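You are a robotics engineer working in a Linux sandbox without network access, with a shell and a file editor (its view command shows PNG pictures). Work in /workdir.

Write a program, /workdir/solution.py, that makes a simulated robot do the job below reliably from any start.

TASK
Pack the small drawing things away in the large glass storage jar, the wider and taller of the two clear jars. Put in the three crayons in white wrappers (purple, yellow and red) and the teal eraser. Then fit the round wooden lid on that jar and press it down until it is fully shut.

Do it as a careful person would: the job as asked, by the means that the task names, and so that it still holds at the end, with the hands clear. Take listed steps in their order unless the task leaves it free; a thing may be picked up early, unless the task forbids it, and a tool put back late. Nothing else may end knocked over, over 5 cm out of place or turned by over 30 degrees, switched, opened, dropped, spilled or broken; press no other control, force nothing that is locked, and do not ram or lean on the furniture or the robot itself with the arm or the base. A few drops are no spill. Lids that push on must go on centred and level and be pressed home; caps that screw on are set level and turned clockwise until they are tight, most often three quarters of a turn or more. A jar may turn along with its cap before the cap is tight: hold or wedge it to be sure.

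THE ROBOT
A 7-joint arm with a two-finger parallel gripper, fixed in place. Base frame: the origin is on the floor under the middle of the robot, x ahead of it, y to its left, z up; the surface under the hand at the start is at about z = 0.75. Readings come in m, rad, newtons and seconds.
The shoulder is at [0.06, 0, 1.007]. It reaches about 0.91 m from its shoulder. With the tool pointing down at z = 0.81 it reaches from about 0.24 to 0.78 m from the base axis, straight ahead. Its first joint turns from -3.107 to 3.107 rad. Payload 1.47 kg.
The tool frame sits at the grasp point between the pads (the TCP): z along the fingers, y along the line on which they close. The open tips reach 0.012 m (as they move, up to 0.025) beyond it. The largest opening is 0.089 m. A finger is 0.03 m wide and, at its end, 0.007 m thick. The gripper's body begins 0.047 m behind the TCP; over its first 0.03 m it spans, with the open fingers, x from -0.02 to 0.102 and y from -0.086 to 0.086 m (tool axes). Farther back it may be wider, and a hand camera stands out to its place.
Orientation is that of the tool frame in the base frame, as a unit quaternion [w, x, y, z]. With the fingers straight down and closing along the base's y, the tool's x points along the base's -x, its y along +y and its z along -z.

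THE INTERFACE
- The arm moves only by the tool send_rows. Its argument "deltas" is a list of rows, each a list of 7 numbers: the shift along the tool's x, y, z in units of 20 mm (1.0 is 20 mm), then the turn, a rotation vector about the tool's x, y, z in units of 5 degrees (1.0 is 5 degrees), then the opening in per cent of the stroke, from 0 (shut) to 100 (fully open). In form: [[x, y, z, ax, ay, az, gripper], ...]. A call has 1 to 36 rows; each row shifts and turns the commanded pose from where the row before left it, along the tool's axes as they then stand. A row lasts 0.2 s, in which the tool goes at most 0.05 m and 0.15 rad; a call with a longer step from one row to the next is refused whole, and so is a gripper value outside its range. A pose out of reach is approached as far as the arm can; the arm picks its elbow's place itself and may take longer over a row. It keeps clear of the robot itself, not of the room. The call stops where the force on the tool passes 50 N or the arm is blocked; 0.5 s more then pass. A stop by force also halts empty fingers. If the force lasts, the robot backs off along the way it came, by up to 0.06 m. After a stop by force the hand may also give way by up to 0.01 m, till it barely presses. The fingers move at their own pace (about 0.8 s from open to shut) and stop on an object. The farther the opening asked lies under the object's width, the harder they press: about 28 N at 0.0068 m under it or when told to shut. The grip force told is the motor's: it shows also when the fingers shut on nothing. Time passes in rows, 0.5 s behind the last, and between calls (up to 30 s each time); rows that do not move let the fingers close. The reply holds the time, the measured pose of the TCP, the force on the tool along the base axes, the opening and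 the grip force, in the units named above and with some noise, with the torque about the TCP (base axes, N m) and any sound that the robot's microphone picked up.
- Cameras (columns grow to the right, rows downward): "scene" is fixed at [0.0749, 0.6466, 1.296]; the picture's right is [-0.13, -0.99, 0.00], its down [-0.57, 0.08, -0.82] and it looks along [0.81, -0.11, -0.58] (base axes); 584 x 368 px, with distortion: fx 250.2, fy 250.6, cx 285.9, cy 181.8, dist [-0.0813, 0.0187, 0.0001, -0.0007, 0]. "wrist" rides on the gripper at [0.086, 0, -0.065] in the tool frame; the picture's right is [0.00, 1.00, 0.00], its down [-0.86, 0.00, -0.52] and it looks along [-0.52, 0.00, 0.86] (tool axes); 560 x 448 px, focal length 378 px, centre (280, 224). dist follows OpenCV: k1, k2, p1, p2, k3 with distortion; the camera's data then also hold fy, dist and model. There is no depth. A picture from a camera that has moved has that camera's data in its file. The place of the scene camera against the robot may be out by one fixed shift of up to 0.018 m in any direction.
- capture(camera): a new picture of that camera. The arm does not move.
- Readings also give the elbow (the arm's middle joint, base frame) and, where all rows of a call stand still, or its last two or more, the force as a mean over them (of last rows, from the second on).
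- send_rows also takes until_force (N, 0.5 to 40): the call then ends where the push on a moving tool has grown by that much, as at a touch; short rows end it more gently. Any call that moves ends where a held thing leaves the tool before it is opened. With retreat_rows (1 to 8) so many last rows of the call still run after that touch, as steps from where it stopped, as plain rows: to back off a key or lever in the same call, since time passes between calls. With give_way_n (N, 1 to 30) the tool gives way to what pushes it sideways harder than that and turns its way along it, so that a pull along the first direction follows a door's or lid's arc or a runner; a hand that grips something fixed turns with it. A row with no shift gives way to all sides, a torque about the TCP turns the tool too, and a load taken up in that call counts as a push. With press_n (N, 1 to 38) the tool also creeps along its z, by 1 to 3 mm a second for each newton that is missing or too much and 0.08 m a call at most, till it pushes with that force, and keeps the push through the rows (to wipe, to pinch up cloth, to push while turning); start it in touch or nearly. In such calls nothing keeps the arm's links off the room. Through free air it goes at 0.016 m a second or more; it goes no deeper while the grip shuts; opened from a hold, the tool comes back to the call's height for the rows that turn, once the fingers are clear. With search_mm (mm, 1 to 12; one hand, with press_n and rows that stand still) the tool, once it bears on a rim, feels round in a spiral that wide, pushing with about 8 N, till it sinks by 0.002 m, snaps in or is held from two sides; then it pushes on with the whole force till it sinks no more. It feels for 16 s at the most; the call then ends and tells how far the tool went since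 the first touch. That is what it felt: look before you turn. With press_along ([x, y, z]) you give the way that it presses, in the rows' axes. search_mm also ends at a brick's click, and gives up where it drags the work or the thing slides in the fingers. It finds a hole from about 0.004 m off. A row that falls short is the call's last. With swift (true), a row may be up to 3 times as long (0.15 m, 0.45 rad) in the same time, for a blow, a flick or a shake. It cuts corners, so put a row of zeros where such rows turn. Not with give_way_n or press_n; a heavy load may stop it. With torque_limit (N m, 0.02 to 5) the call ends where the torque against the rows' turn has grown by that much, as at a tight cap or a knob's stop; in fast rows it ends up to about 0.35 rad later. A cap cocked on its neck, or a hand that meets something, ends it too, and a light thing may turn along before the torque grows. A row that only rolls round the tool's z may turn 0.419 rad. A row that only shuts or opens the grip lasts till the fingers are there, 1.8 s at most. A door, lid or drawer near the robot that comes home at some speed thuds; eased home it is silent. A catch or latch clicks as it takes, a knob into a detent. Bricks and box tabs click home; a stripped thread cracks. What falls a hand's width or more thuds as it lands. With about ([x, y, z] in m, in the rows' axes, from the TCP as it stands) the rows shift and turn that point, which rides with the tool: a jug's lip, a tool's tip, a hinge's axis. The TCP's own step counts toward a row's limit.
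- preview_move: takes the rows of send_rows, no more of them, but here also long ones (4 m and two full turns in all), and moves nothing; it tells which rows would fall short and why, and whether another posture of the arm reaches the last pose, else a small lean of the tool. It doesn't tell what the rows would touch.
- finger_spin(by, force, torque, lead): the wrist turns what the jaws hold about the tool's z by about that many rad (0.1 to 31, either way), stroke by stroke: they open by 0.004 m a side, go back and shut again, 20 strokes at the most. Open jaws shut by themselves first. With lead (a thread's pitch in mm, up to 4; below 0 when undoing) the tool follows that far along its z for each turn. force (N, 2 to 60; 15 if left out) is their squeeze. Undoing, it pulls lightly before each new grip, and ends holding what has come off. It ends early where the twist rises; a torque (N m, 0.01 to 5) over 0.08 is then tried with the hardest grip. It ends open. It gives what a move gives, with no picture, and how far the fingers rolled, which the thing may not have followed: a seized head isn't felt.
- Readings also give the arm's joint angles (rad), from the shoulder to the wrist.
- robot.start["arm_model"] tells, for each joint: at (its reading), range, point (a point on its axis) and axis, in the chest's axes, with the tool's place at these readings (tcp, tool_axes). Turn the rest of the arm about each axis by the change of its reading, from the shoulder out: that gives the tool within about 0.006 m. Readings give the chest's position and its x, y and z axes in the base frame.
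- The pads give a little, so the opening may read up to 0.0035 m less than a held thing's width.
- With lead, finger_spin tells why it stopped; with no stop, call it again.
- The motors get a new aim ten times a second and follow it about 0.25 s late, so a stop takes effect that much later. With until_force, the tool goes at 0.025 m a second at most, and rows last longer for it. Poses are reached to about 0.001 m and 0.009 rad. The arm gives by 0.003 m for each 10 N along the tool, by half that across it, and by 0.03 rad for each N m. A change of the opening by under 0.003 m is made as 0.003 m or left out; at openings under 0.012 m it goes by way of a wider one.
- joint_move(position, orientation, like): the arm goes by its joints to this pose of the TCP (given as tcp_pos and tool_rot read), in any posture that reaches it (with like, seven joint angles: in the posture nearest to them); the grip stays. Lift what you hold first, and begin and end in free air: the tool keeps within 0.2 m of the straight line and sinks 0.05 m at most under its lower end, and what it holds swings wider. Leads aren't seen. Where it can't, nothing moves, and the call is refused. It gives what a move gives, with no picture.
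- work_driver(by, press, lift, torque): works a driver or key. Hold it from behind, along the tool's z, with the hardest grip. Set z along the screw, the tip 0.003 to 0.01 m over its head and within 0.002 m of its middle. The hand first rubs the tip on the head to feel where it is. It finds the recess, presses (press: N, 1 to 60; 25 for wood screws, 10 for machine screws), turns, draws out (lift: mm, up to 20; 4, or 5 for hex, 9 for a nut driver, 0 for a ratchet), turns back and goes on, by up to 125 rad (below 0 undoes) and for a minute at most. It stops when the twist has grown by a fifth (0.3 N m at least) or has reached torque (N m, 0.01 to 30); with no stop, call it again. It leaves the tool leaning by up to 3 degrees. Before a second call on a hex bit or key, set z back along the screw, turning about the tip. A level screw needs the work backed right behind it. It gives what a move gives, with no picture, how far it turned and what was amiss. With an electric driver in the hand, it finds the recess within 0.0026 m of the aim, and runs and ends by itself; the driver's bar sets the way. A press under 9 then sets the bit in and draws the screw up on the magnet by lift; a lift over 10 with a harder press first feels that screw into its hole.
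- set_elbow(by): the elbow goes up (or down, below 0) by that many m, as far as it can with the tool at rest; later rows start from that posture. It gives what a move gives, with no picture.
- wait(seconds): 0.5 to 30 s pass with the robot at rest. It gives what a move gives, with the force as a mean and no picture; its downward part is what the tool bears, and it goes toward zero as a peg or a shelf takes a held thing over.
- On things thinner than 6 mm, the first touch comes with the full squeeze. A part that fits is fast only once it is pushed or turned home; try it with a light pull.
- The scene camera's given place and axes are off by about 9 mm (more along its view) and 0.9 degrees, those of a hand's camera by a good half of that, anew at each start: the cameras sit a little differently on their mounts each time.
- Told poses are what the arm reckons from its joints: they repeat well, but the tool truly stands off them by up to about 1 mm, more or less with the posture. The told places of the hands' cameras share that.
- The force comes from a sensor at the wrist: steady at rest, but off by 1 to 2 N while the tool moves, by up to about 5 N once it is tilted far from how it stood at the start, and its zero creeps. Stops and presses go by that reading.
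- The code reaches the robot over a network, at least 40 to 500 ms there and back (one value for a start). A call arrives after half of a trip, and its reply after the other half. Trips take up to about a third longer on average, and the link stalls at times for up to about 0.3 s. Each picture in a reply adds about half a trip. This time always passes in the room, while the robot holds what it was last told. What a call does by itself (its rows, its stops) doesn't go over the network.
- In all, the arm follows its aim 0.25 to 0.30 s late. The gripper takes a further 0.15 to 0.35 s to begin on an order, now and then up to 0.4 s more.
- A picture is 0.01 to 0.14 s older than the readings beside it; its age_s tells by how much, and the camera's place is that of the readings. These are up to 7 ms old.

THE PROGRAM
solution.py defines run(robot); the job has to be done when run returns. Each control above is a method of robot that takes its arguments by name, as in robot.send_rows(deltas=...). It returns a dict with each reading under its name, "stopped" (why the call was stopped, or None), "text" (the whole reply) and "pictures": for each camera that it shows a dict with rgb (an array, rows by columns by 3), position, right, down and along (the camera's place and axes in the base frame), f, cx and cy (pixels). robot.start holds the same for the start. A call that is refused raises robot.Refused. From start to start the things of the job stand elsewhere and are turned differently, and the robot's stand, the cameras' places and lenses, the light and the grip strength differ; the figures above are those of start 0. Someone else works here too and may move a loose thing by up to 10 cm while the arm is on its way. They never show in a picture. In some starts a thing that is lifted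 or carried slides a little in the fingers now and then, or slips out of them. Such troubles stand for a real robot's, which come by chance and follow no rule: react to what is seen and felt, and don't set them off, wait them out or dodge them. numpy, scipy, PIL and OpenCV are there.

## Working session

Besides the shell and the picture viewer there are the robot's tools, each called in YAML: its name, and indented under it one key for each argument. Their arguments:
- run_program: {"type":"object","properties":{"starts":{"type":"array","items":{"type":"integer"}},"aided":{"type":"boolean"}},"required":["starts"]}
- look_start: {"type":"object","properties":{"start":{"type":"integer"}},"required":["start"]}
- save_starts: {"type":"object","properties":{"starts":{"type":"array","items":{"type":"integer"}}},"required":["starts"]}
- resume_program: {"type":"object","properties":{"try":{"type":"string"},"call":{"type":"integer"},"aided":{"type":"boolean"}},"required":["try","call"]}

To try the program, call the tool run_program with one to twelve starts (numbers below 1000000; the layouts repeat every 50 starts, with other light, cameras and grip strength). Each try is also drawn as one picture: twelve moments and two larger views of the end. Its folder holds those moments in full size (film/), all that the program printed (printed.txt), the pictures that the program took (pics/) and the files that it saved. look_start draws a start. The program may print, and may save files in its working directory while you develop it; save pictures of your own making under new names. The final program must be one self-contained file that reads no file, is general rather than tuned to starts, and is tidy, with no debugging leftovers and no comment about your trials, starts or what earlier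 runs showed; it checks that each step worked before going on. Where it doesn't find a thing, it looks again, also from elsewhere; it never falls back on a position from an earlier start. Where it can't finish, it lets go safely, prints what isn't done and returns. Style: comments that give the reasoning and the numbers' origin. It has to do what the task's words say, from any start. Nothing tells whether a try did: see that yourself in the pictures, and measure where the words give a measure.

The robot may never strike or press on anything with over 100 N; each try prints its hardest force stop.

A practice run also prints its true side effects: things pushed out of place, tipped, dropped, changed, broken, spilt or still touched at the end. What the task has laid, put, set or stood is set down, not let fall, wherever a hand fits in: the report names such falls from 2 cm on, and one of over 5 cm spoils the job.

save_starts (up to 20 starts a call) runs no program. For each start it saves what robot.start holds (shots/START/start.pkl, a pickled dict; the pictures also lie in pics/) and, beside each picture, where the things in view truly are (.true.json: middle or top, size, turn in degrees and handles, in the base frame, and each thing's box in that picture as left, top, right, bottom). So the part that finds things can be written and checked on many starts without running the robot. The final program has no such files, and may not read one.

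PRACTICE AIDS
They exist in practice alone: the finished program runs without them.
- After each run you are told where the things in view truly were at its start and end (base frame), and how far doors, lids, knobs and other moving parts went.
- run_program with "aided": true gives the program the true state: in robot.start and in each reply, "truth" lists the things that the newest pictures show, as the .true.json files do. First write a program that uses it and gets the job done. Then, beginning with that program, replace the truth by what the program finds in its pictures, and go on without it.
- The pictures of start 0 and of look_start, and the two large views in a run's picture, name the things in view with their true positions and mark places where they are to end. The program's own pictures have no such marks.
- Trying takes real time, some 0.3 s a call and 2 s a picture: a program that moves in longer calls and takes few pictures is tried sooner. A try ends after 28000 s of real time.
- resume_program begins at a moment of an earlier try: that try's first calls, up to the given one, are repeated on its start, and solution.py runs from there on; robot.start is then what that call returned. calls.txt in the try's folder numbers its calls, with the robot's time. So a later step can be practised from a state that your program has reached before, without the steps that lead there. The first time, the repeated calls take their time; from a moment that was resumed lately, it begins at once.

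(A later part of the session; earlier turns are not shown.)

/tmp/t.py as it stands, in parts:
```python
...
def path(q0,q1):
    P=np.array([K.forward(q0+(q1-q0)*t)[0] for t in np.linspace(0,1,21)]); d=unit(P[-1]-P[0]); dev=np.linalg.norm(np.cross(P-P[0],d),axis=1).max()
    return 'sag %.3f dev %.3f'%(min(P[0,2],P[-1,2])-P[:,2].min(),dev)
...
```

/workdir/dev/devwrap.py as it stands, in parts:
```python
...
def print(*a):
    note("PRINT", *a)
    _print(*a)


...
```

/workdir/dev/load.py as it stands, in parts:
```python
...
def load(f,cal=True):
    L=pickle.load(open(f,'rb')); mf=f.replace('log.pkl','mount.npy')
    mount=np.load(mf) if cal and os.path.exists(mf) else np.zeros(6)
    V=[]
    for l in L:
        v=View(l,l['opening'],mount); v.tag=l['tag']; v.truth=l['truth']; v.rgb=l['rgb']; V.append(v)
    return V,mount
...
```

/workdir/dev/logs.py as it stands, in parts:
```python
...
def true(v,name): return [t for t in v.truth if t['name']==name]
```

View /tmp/s40b.png

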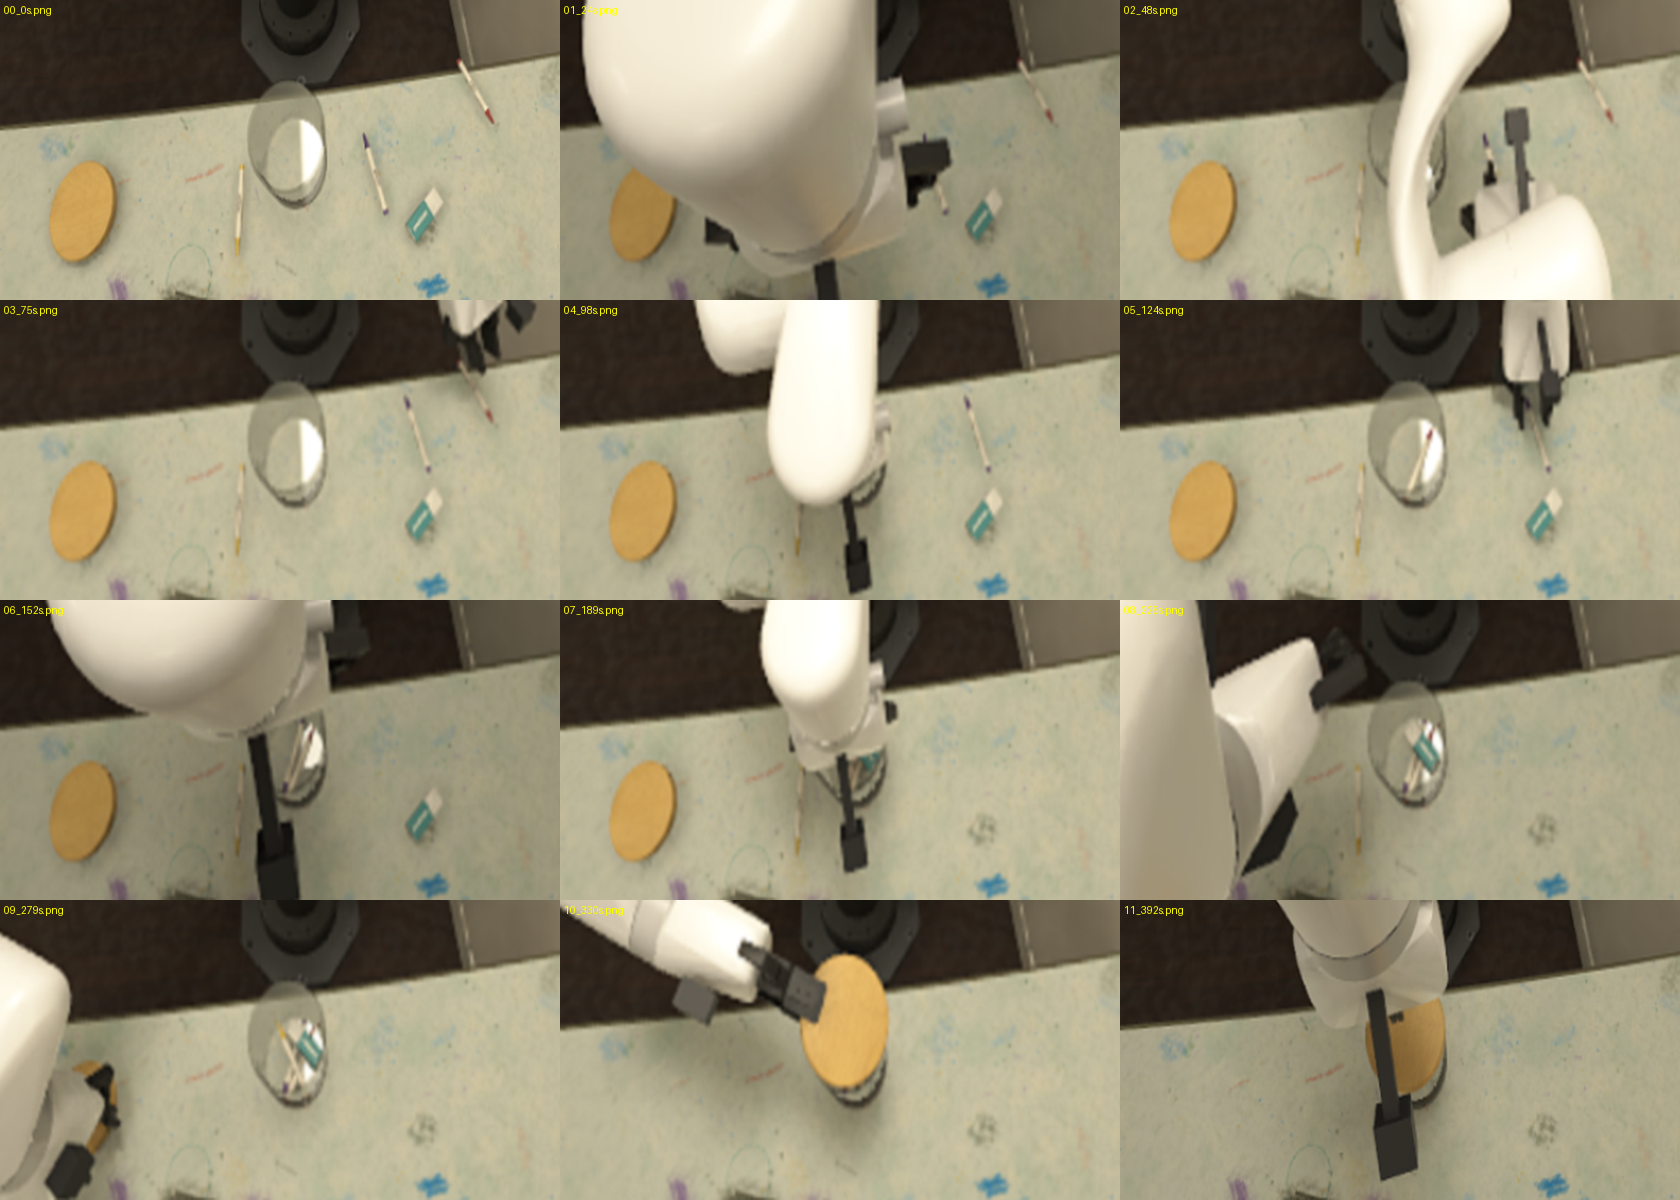

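View /tmp/s40c.png

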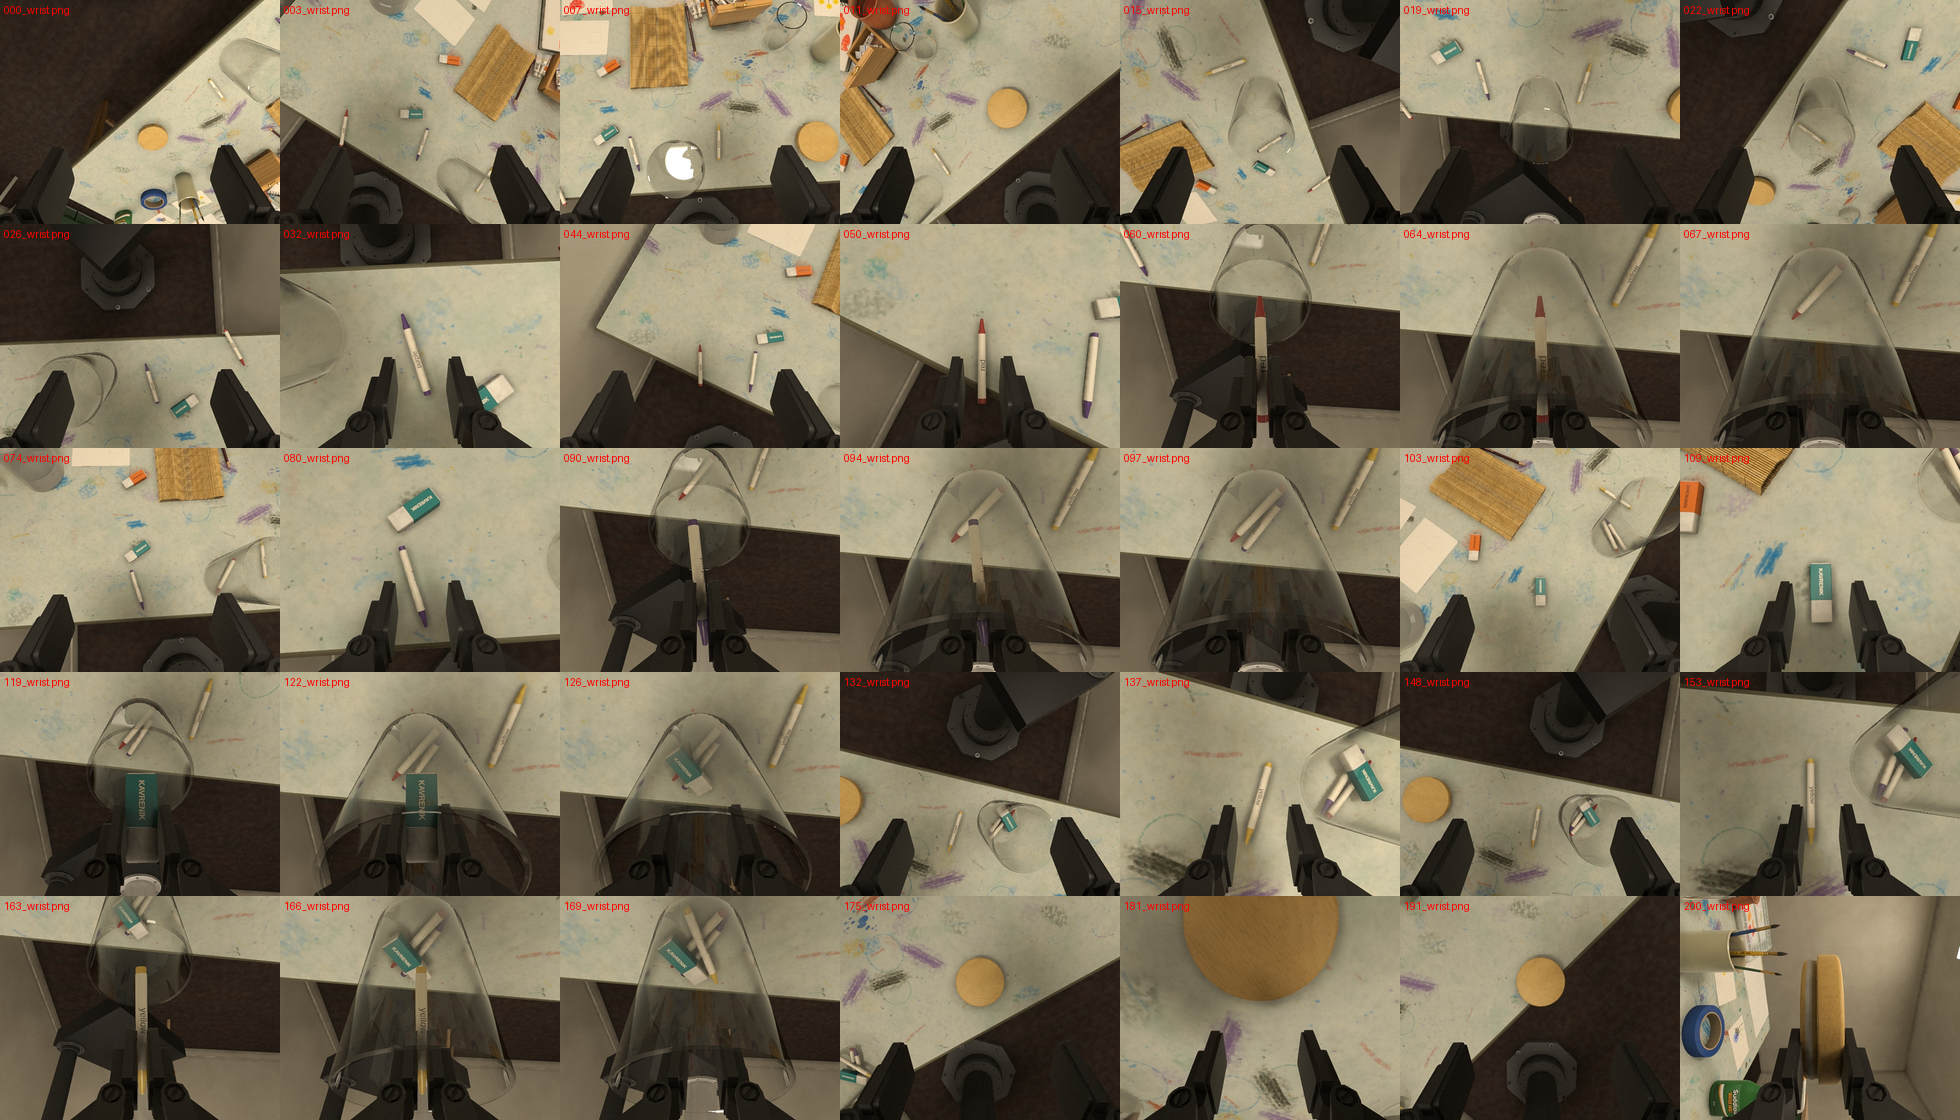

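look_start:
  start: 40

```text
clock: 0.0
tcp_pos: [0.2991, 0.1154, 1.1819]
tool_rot: [0.0, 0.0, 1.0, 0.0]
wrist_force: [0.0, 0.0, 0.0]
ft_torque: [0.0, 0.0, 0.0]
opening: 0.0889
grasp_force: 0.0
joint angles: [1.075, -0.681, -0.335, 1.953, -0.216, 1.838, -2.389]
elbow: [0.006, -0.137, 1.2659]
chest position: [-0.0, 0.0, 1.0069]
chest axes: [[1.0, 0.0, 0.0], [0.0, 1.0, 0.0], [0.0, 0.0, 1.0]]
pictures: runs/050_start40/pics/000_scene.png, runs/050_start40/pics/000_wrist.png
```

```bash
cd /workdir && cat > /tmp/m.py <<'E'
from PIL import Image, ImageDraw
import glob,os,json,sys
import numpy as np
def low_in_jar(run):
    out=[]
    for p in sorted(glob.glob(f'runs/{run}/pics/*wrist.json')):
        j=json.load(open(p)); out.append((p,j))
    return out
def sheet(paths,name,cols,size):
    rows=(len(paths)+cols-1)//cols
    o=Image.new('RGB',(cols*size[0],rows*size[1]))
    for i,p in enumerate(paths):
        c=Image.open(p).convert('RGB').resize(size,Image.LANCZOS)
        ImageDraw.Draw(c).text((4,4),p.split('/')[1][4:]+' '+os.path.basename(p)[:3],fill=(255,0,0))
        o.paste(c,(size[0]*(i%cols),size[1]*(i//cols)))
    o.save(name)
last=[]
for s in range(109,121):
    L=low_in_jar(f'046_start{s}')
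    P=np.array([j['position'] for _,j in L]); 
    # the last of two consecutive pictures from one place is the one after a release
    idx=[i for i in range(1,len(L)) if np.linalg.norm(P[i]-P[i-1])<0.02 and P[i][2]<1.02 and L[i][1]['along'][2]<-0.7]
    last.append(L[idx[-1]][0].replace('.json','.png'))
sheet(last,'/tmp/last.png',4,(480,384))
p47=[p for p in sorted(glob.glob('runs/049_start47/pics/*wrist.png')) if 80<=int(os.path.basename(p)[:3])<=132]
p43=sorted(glob.glob('runs/049_start43/pics/*wrist.png'))[-14:]
sheet(p47+p43,'/tmp/misc.png',6,(320,256))
E
python3 /tmp/m.py; sed -n 84,102p runs/049_start47/calls.txt; grep -n "def make_room" -A48 solution.py
```

```text
84 170.7 s send_rows
85 171.8 s send_rows
86 172.2 s capture
87 174.3 s send_rows
88 175.4 s send_rows
89 175.8 s capture
90 178.3 s send_rows
91 185.6 s joint_move
92 187.5 s send_rows
93 189.2 s send_rows
94 192.4 s send_rows
95 194.5 s send_rows
96 199.0 s send_rows
97 201.7 s send_rows
98 203.9 s send_rows
99 206.4 s send_rows
100 208.2 s joint_move
101 209.3 s send_rows
102 209.7 s capture
1497:    def make_room(self):
1498-        """Slides the jar away from an item that lies too near it to be gripped. False if that cannot help."""
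1499-        arm, desk = self.arm, self.desk
1500-        near = [seen for seen in desk.lying.values() if clearance(body(seen.item, seen.lie), jar_post(desk.jar)) < 0.04]
1501-        if not (near and self.shift_tries and desk.edge):
1502-            return False
1503-        self.shift_tries -= 1
1504-        things = [body(seen.item, seen.lie) for seen in desk.lying.values()]
1505-        things += [] if desk.lid is None else [disc(desk.lid, LID_RADIUS, 0.005)]
1506-        way = plan_shift(arm, desk.jar, near[0], np.concatenate(things), desk.edge)
1507-        _, above, grip, end = way.poses
1508-        arm.swing(way)
1509-        arm.grip(RIM_OPENING)
1510-        arm.go([above], within=0.001)
1511-        desk.jar_in_doubt = True
1512-        if arm.glide([grip], 0.005, until_force=3):
1513-            raise Trouble("the fingers came down on the jar's rim")
1514-        arm.grip(0)
1515-        if arm.loaded:      # the curved wall keeps the flat pads some 6 mm apart
1516-            arm.glide([end], 0.003, until_force=10)     # the jar slides at about 1 N
1517-            self.shift_tries, desk.jar = 0, desk.jar + at_height(arm.place - grip[0], 0)
1518-        arm.grip(RIM_OPENING)
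1519-        return True
1520-
1521-    def approach(self, item, way):
1522-        """Brings the fingers 0.07 m over the item. A look from above sets the grasp's style, and one from
1523-        there its exact place. Gives the Way and the Grasp."""
1524-        arm, desk = self.arm, self.desk
1525-        arm.grip(STROKE)
1526-        arm.swing(way)
1527-        desk.sight_item(item)
1528-        way, style, _ = self.plan_for(item)
1529-        planned = desk.lying[item]
1530-        arm.swing(way)
1531-        arm.grip(grasp_at(planned, style).opening)
1532-        arm.go(way.poses[1:-1])
1533-        seen = desk.sight_item(item)
1534-        if seen.item != planned.item or apart(body(seen.item, seen.lie), body(seen.item, planned.lie)).max() > 0.008:
1535-            raise Trouble("it has been moved")
1536-        self.tried[item].append(style)
1537-        grasp = grasp_at(seen, style)
1538-        return Way([way.poses[0], *grasp.poses], way.joints), grasp
1539-
1540-    def pick(self, item, way):
1541-        """Takes and lifts the item; gives points on it in the tool frame."""
1542-        arm, desk = self.arm, self.desk
1543-        way, grasp = self.approach(item, way)
1544-        high, near, down = way.poses
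1545-        arm.go([near], within=0.001)
```

View /tmp/last.png

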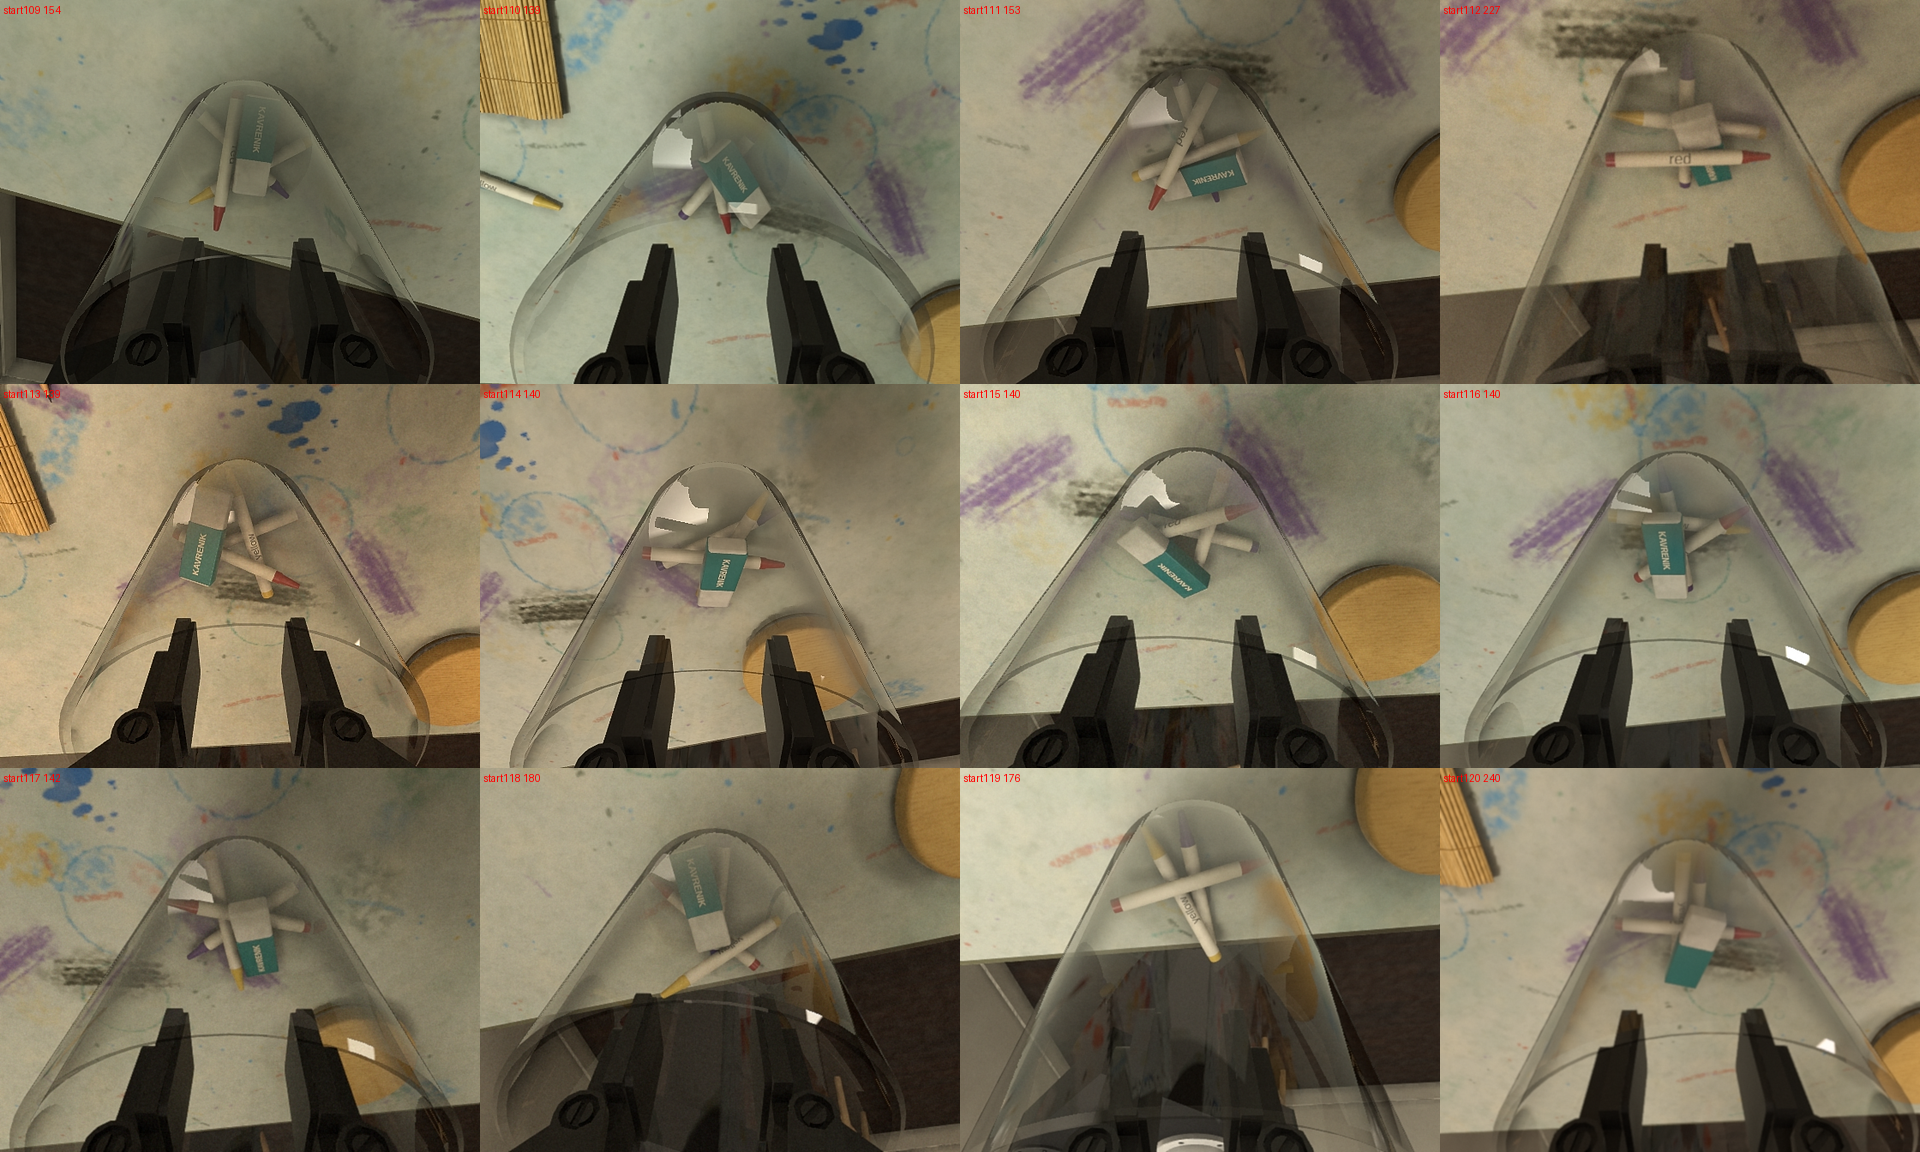

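View /tmp/misc.png

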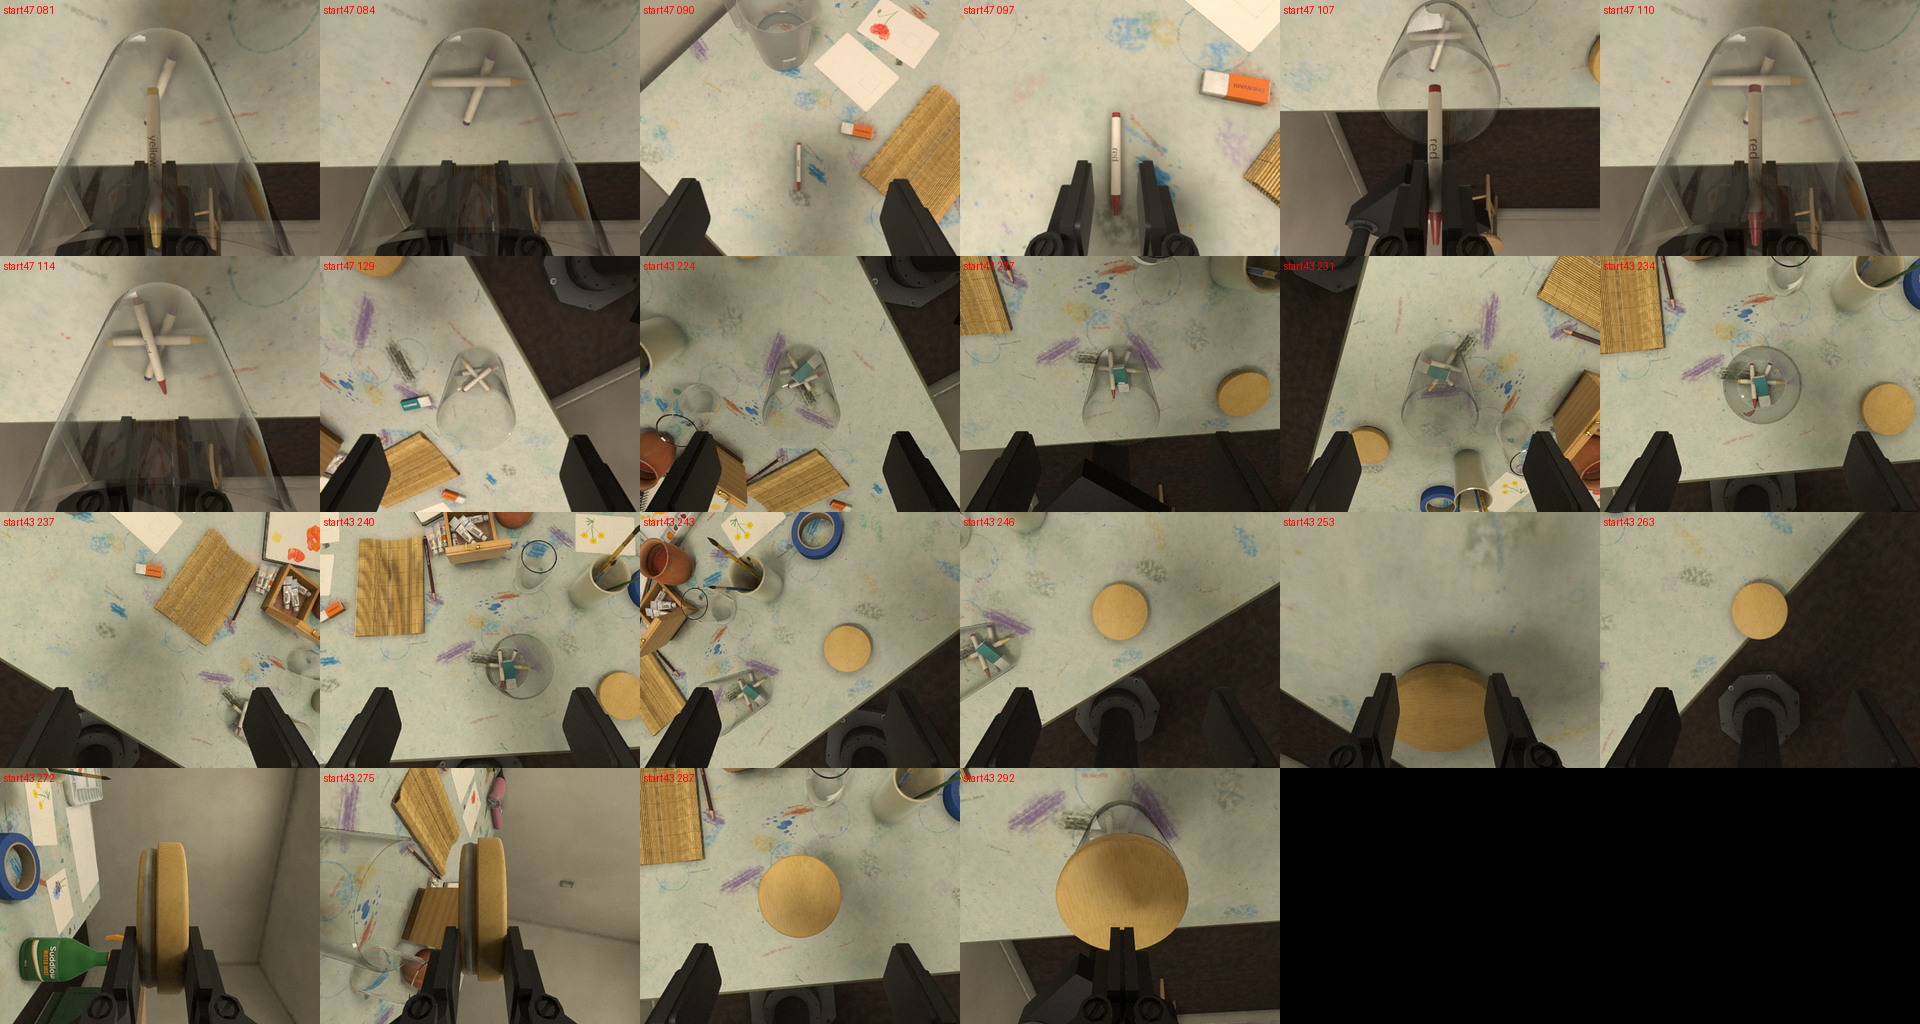

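```bash
cd /workdir && cat > /tmp/m2.py <<'E'
from PIL import Image, ImageDraw
import glob,os
def sheet(paths,name,cols,size):
    rows=(len(paths)+cols-1)//cols
    o=Image.new('RGB',(cols*size[0],rows*size[1]))
    for i,p in enumerate(paths):
        c=Image.open(p).convert('RGB').resize(size,Image.LANCZOS)
        ImageDraw.Draw(c).text((4,4),p.split('/')[1][4:]+' '+os.path.basename(p)[:3],fill=(255,0,0))
        o.paste(c,(size[0]*(i%cols),size[1]*(i//cols)))
    o.save(name)
a=sorted(glob.glob('runs/046_start110/pics/*wrist.png'))
b=[p for p in sorted(glob.glob('runs/046_start119/pics/*wrist.png')) if int(os.path.basename(p)[:3])>=176]
sheet(a,'/tmp/a110.png',7,(280,224)); sheet(b,'/tmp/a119.png',5,(380,304))
E
python3 /tmp/m2.py; python3 -c "
import json
for t in json.load(open('shots/10/pics/000_scene.true.json')) if False else []: print(t)
"; ls shots/10 shots/10/pics
```

```text
shots/10:
pics
start.pkl

shots/10/pics:
000_scene.json
000_scene.png
000_scene.true.json
000_wrist.json
000_wrist.png
000_wrist.true.json
```

View /tmp/a110.png

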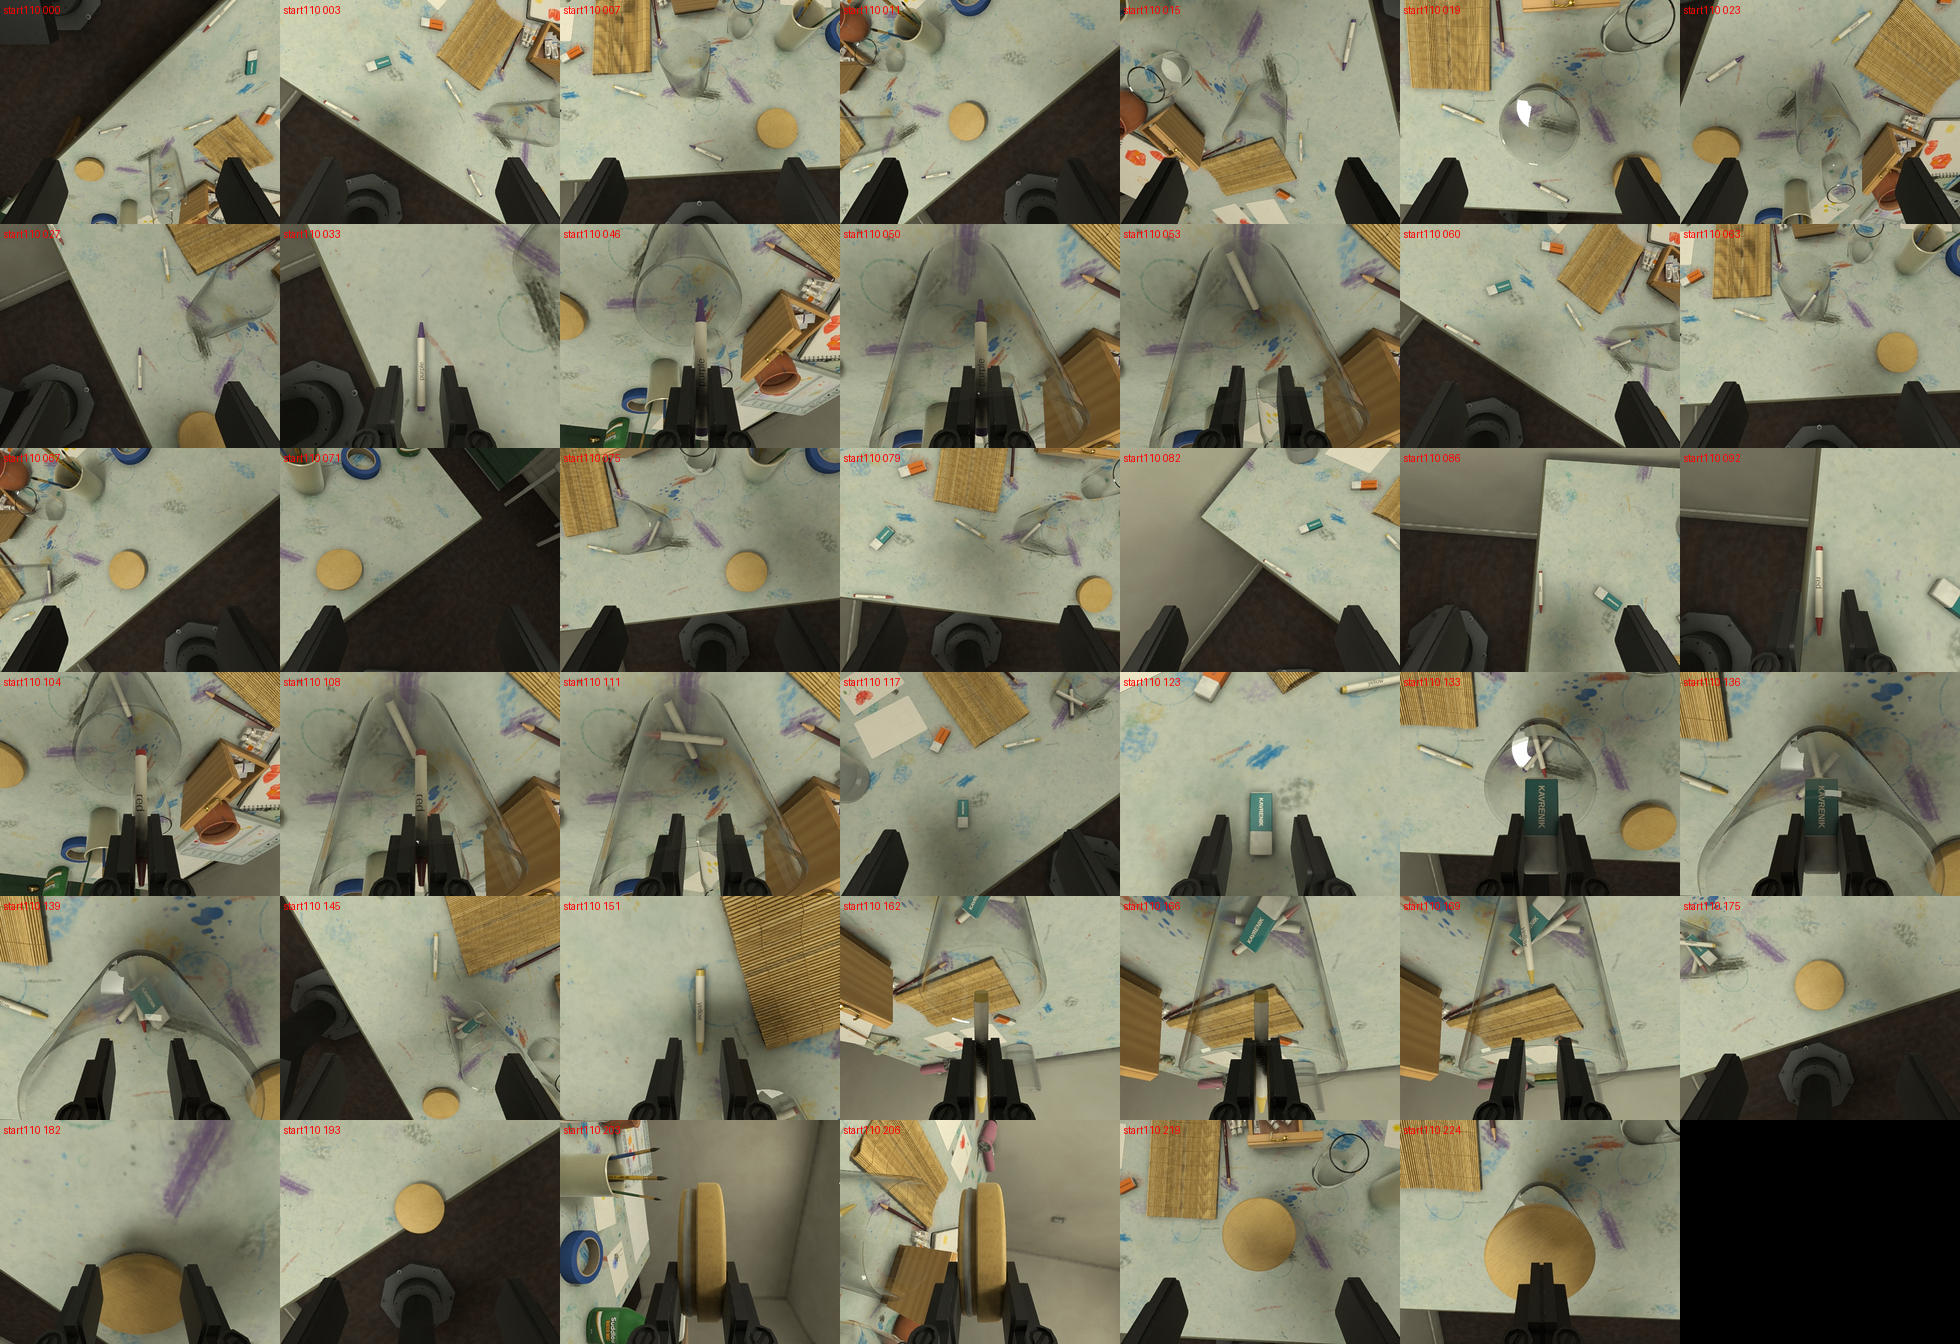

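View /tmp/a119.png

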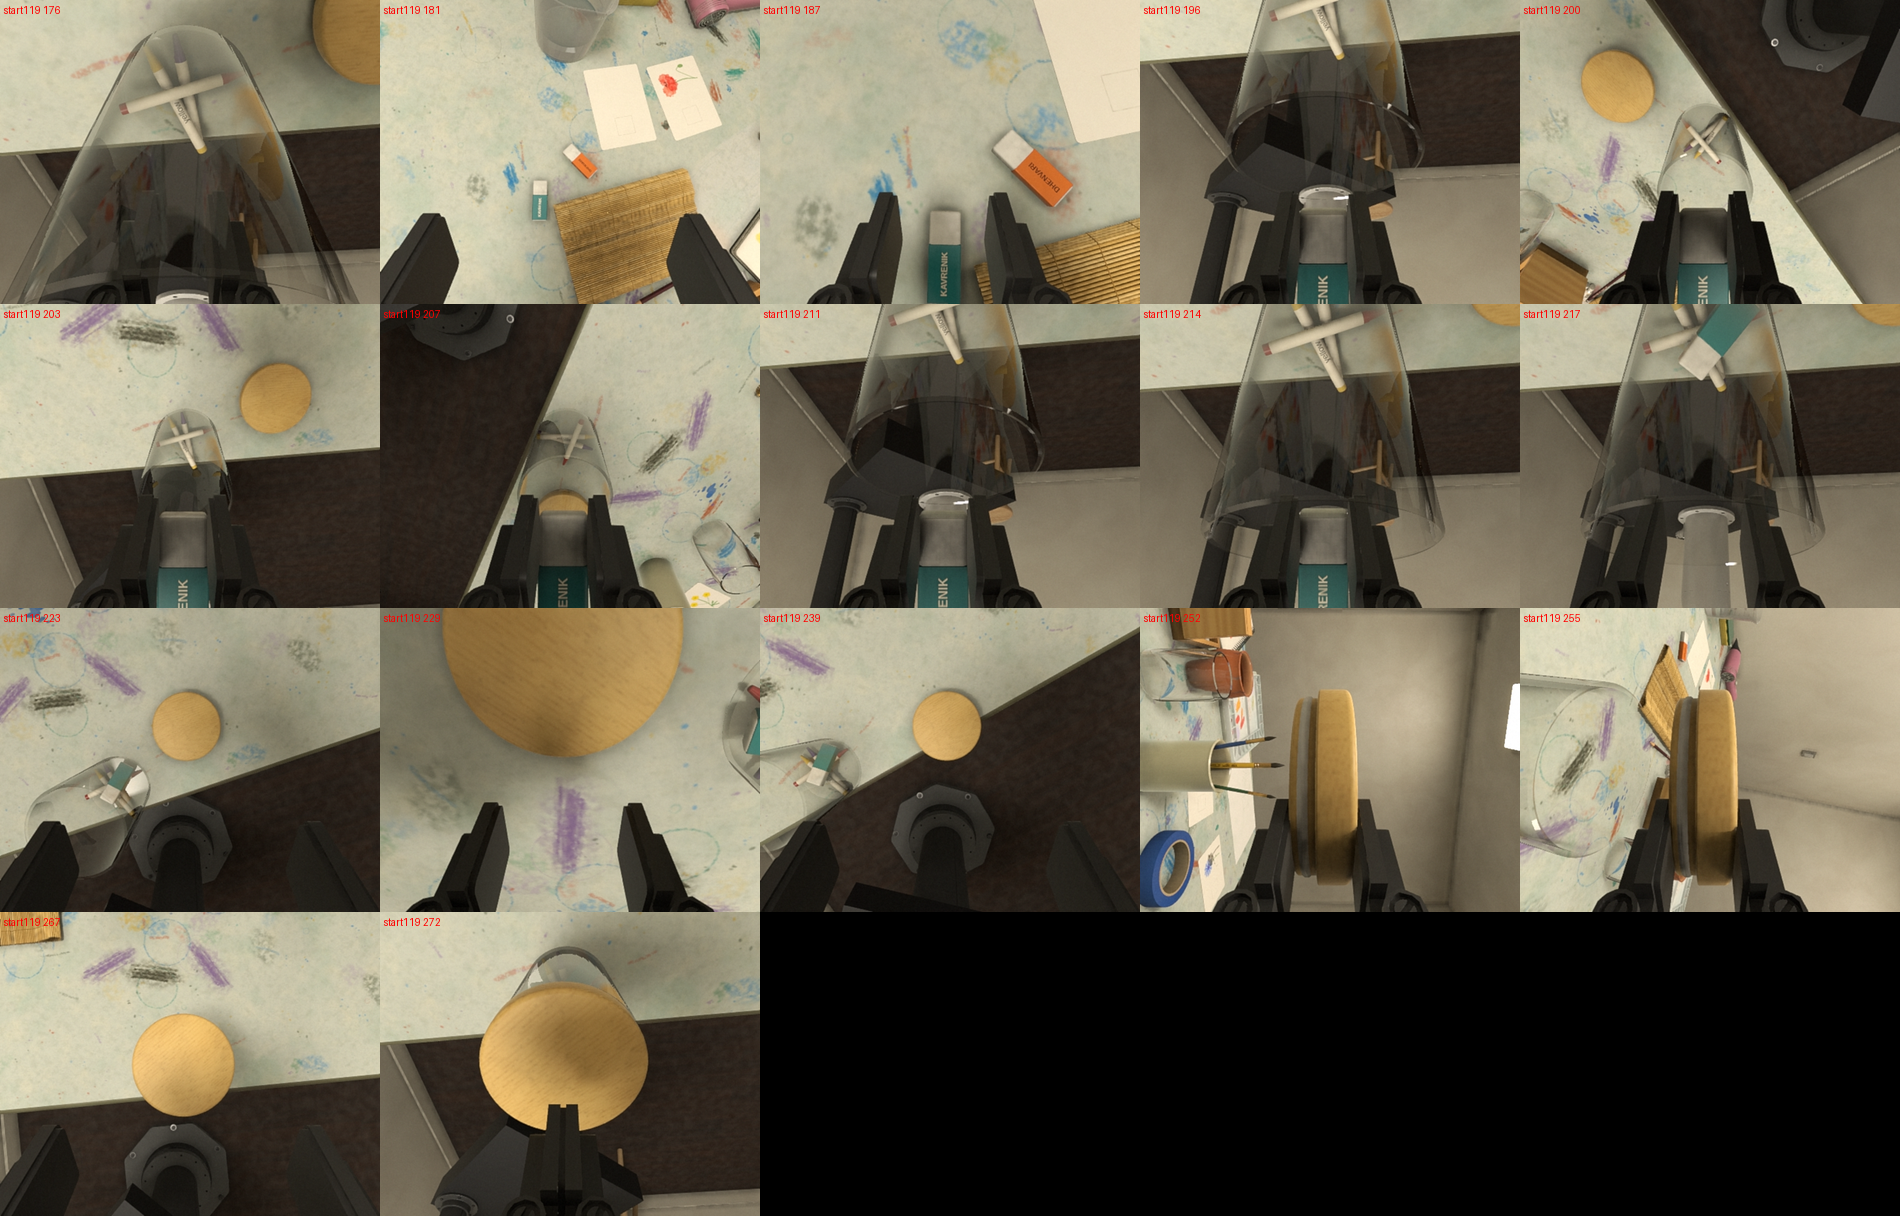

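```bash
cd /workdir && for d in runs/046_start109 runs/047_* runs/048_* runs/049_start40; do printf "%s same=%s | " $d $(cmp -s $d/solution.py solution.py && echo y || echo n); grep -v '^\s*\[' $d/printed.txt | grep -E "trying again|done|not " | cut -c1-90 | tr '\n' ';' | cut -c1-420; echo; done; sed -n 1,40p solution.py; python3 -m py_compile solution.py && echo compiles
```

```text
runs/046_start109 same=y | yellow crayon: the fingers missed it; trying again;done: all four things are in the jar, and it is shut;

runs/047_start113 same=n | 
runs/047_start114 same=n | 
runs/047_start117 same=n | 
runs/047_start121 same=n | 
runs/047_start122 same=n | 
runs/047_start18 same=n | 
runs/047_start50 same=n | 
runs/047_start65 same=n | 
runs/048_start123 same=n | done: all four things are in the jar, and it is shut;

runs/048_start124 same=n | purple crayon: the fingers missed it; trying again;done: all four things are in the jar, and it is shut;

runs/048_start125 same=n | done: all four things are in the jar, and it is shut;

runs/048_start126 same=n | purple crayon: the fingers missed it; trying again;done: all four things are in the jar, and it is shut;

runs/048_start127 same=n | done: all four things are in the jar, and it is shut;

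runs/048_start128 same=n | done: all four things are in the jar, and it is shut;

runs/048_start131 same=n | done: all four things are in the jar, and it is shut;

runs/048_start132 same=n | done: all four things are in the jar, and it is shut;

runs/048_start135 same=n | yellow crayon: the fingers missed it; trying again;done: all four things are in the jar, and it is shut;

runs/048_start139 same=n | teal eraser: it slipped out of the fingers; trying again;yellow crayon: the fingers missed it; trying again;done: all four things are in the jar, and it is shut;

runs/049_start40 same=y | purple crayon: the fingers missed it; trying again;yellow crayon: the fingers missed it; trying again;done: all four things are in the jar, and it is shut;

"""Packs three crayons and an eraser into the large glass jar, fits its wooden lid and presses it shut.

Everything is found with the wrist camera, whose mount is first calibrated on the table's paint stains.
The small things are taken by one end with a leaning hand, so that they hang down when the hand is
turned over the jar, and are let go as deep inside as the hand fits.
The lid (0.100 m across) is wider than the jaws open (0.089 m). So it is slid part way over the table's
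edge, taken by its faces, laid on the jar far side first, and pressed home with shut fingers.

Lengths are in m, angles in rad and forces in N, in the base frame, unless said otherwise.
A pose is a pair (place of the TCP, matrix whose columns are the tool's axes).
"""
import collections
import contextlib
import functools
import itertools

import cv2
import numpy as np
from scipy.optimize import least_squares, minimize
from scipy.spatial.transform import Rotation

# From the robot's description.
TABLE = 0.75
STROKE = 0.089
FINGER = 0.015      # half a finger's width
REACH = 0.92
CAMERA_PLACE = np.array([0.086, 0.0, -0.065])
CAMERA_AXES = np.array([[0.0, 1.0, 0.0], [-0.8552, 0.0, -0.5182], [-0.5182, 0.0, 0.8552]]).T

# The things' sizes. The lid is a wooden flange as wide as the jar, on a plug with a grey gasket.
JAR_RADIUS, JAR_HEIGHT, JAR_WALL = 0.050, 0.164, 0.003
LID_RADIUS, PLUG_RADIUS, FLANGE, PLUG = 0.050, 0.0455, 0.015, 0.010
LID_HEIGHT = FLANGE + PLUG
RIM = TABLE + JAR_HEIGHT
Item = collections.namedtuple("Item", "colour name length width height")
ITEMS = [Item("purple", "purple crayon", 0.092, 0.008, 0.008), Item("yellow", "yellow crayon", 0.092, 0.008, 0.008),
         Item("red", "red crayon", 0.092, 0.008, 0.008), Item("teal", "teal eraser", 0.062, 0.022, 0.012)]

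# The things' colours as log(red / green) and log(blue / green), less the same of the table top.
# Such ratios do not change with the light's strength or the camera's colour cast.
compiles
```

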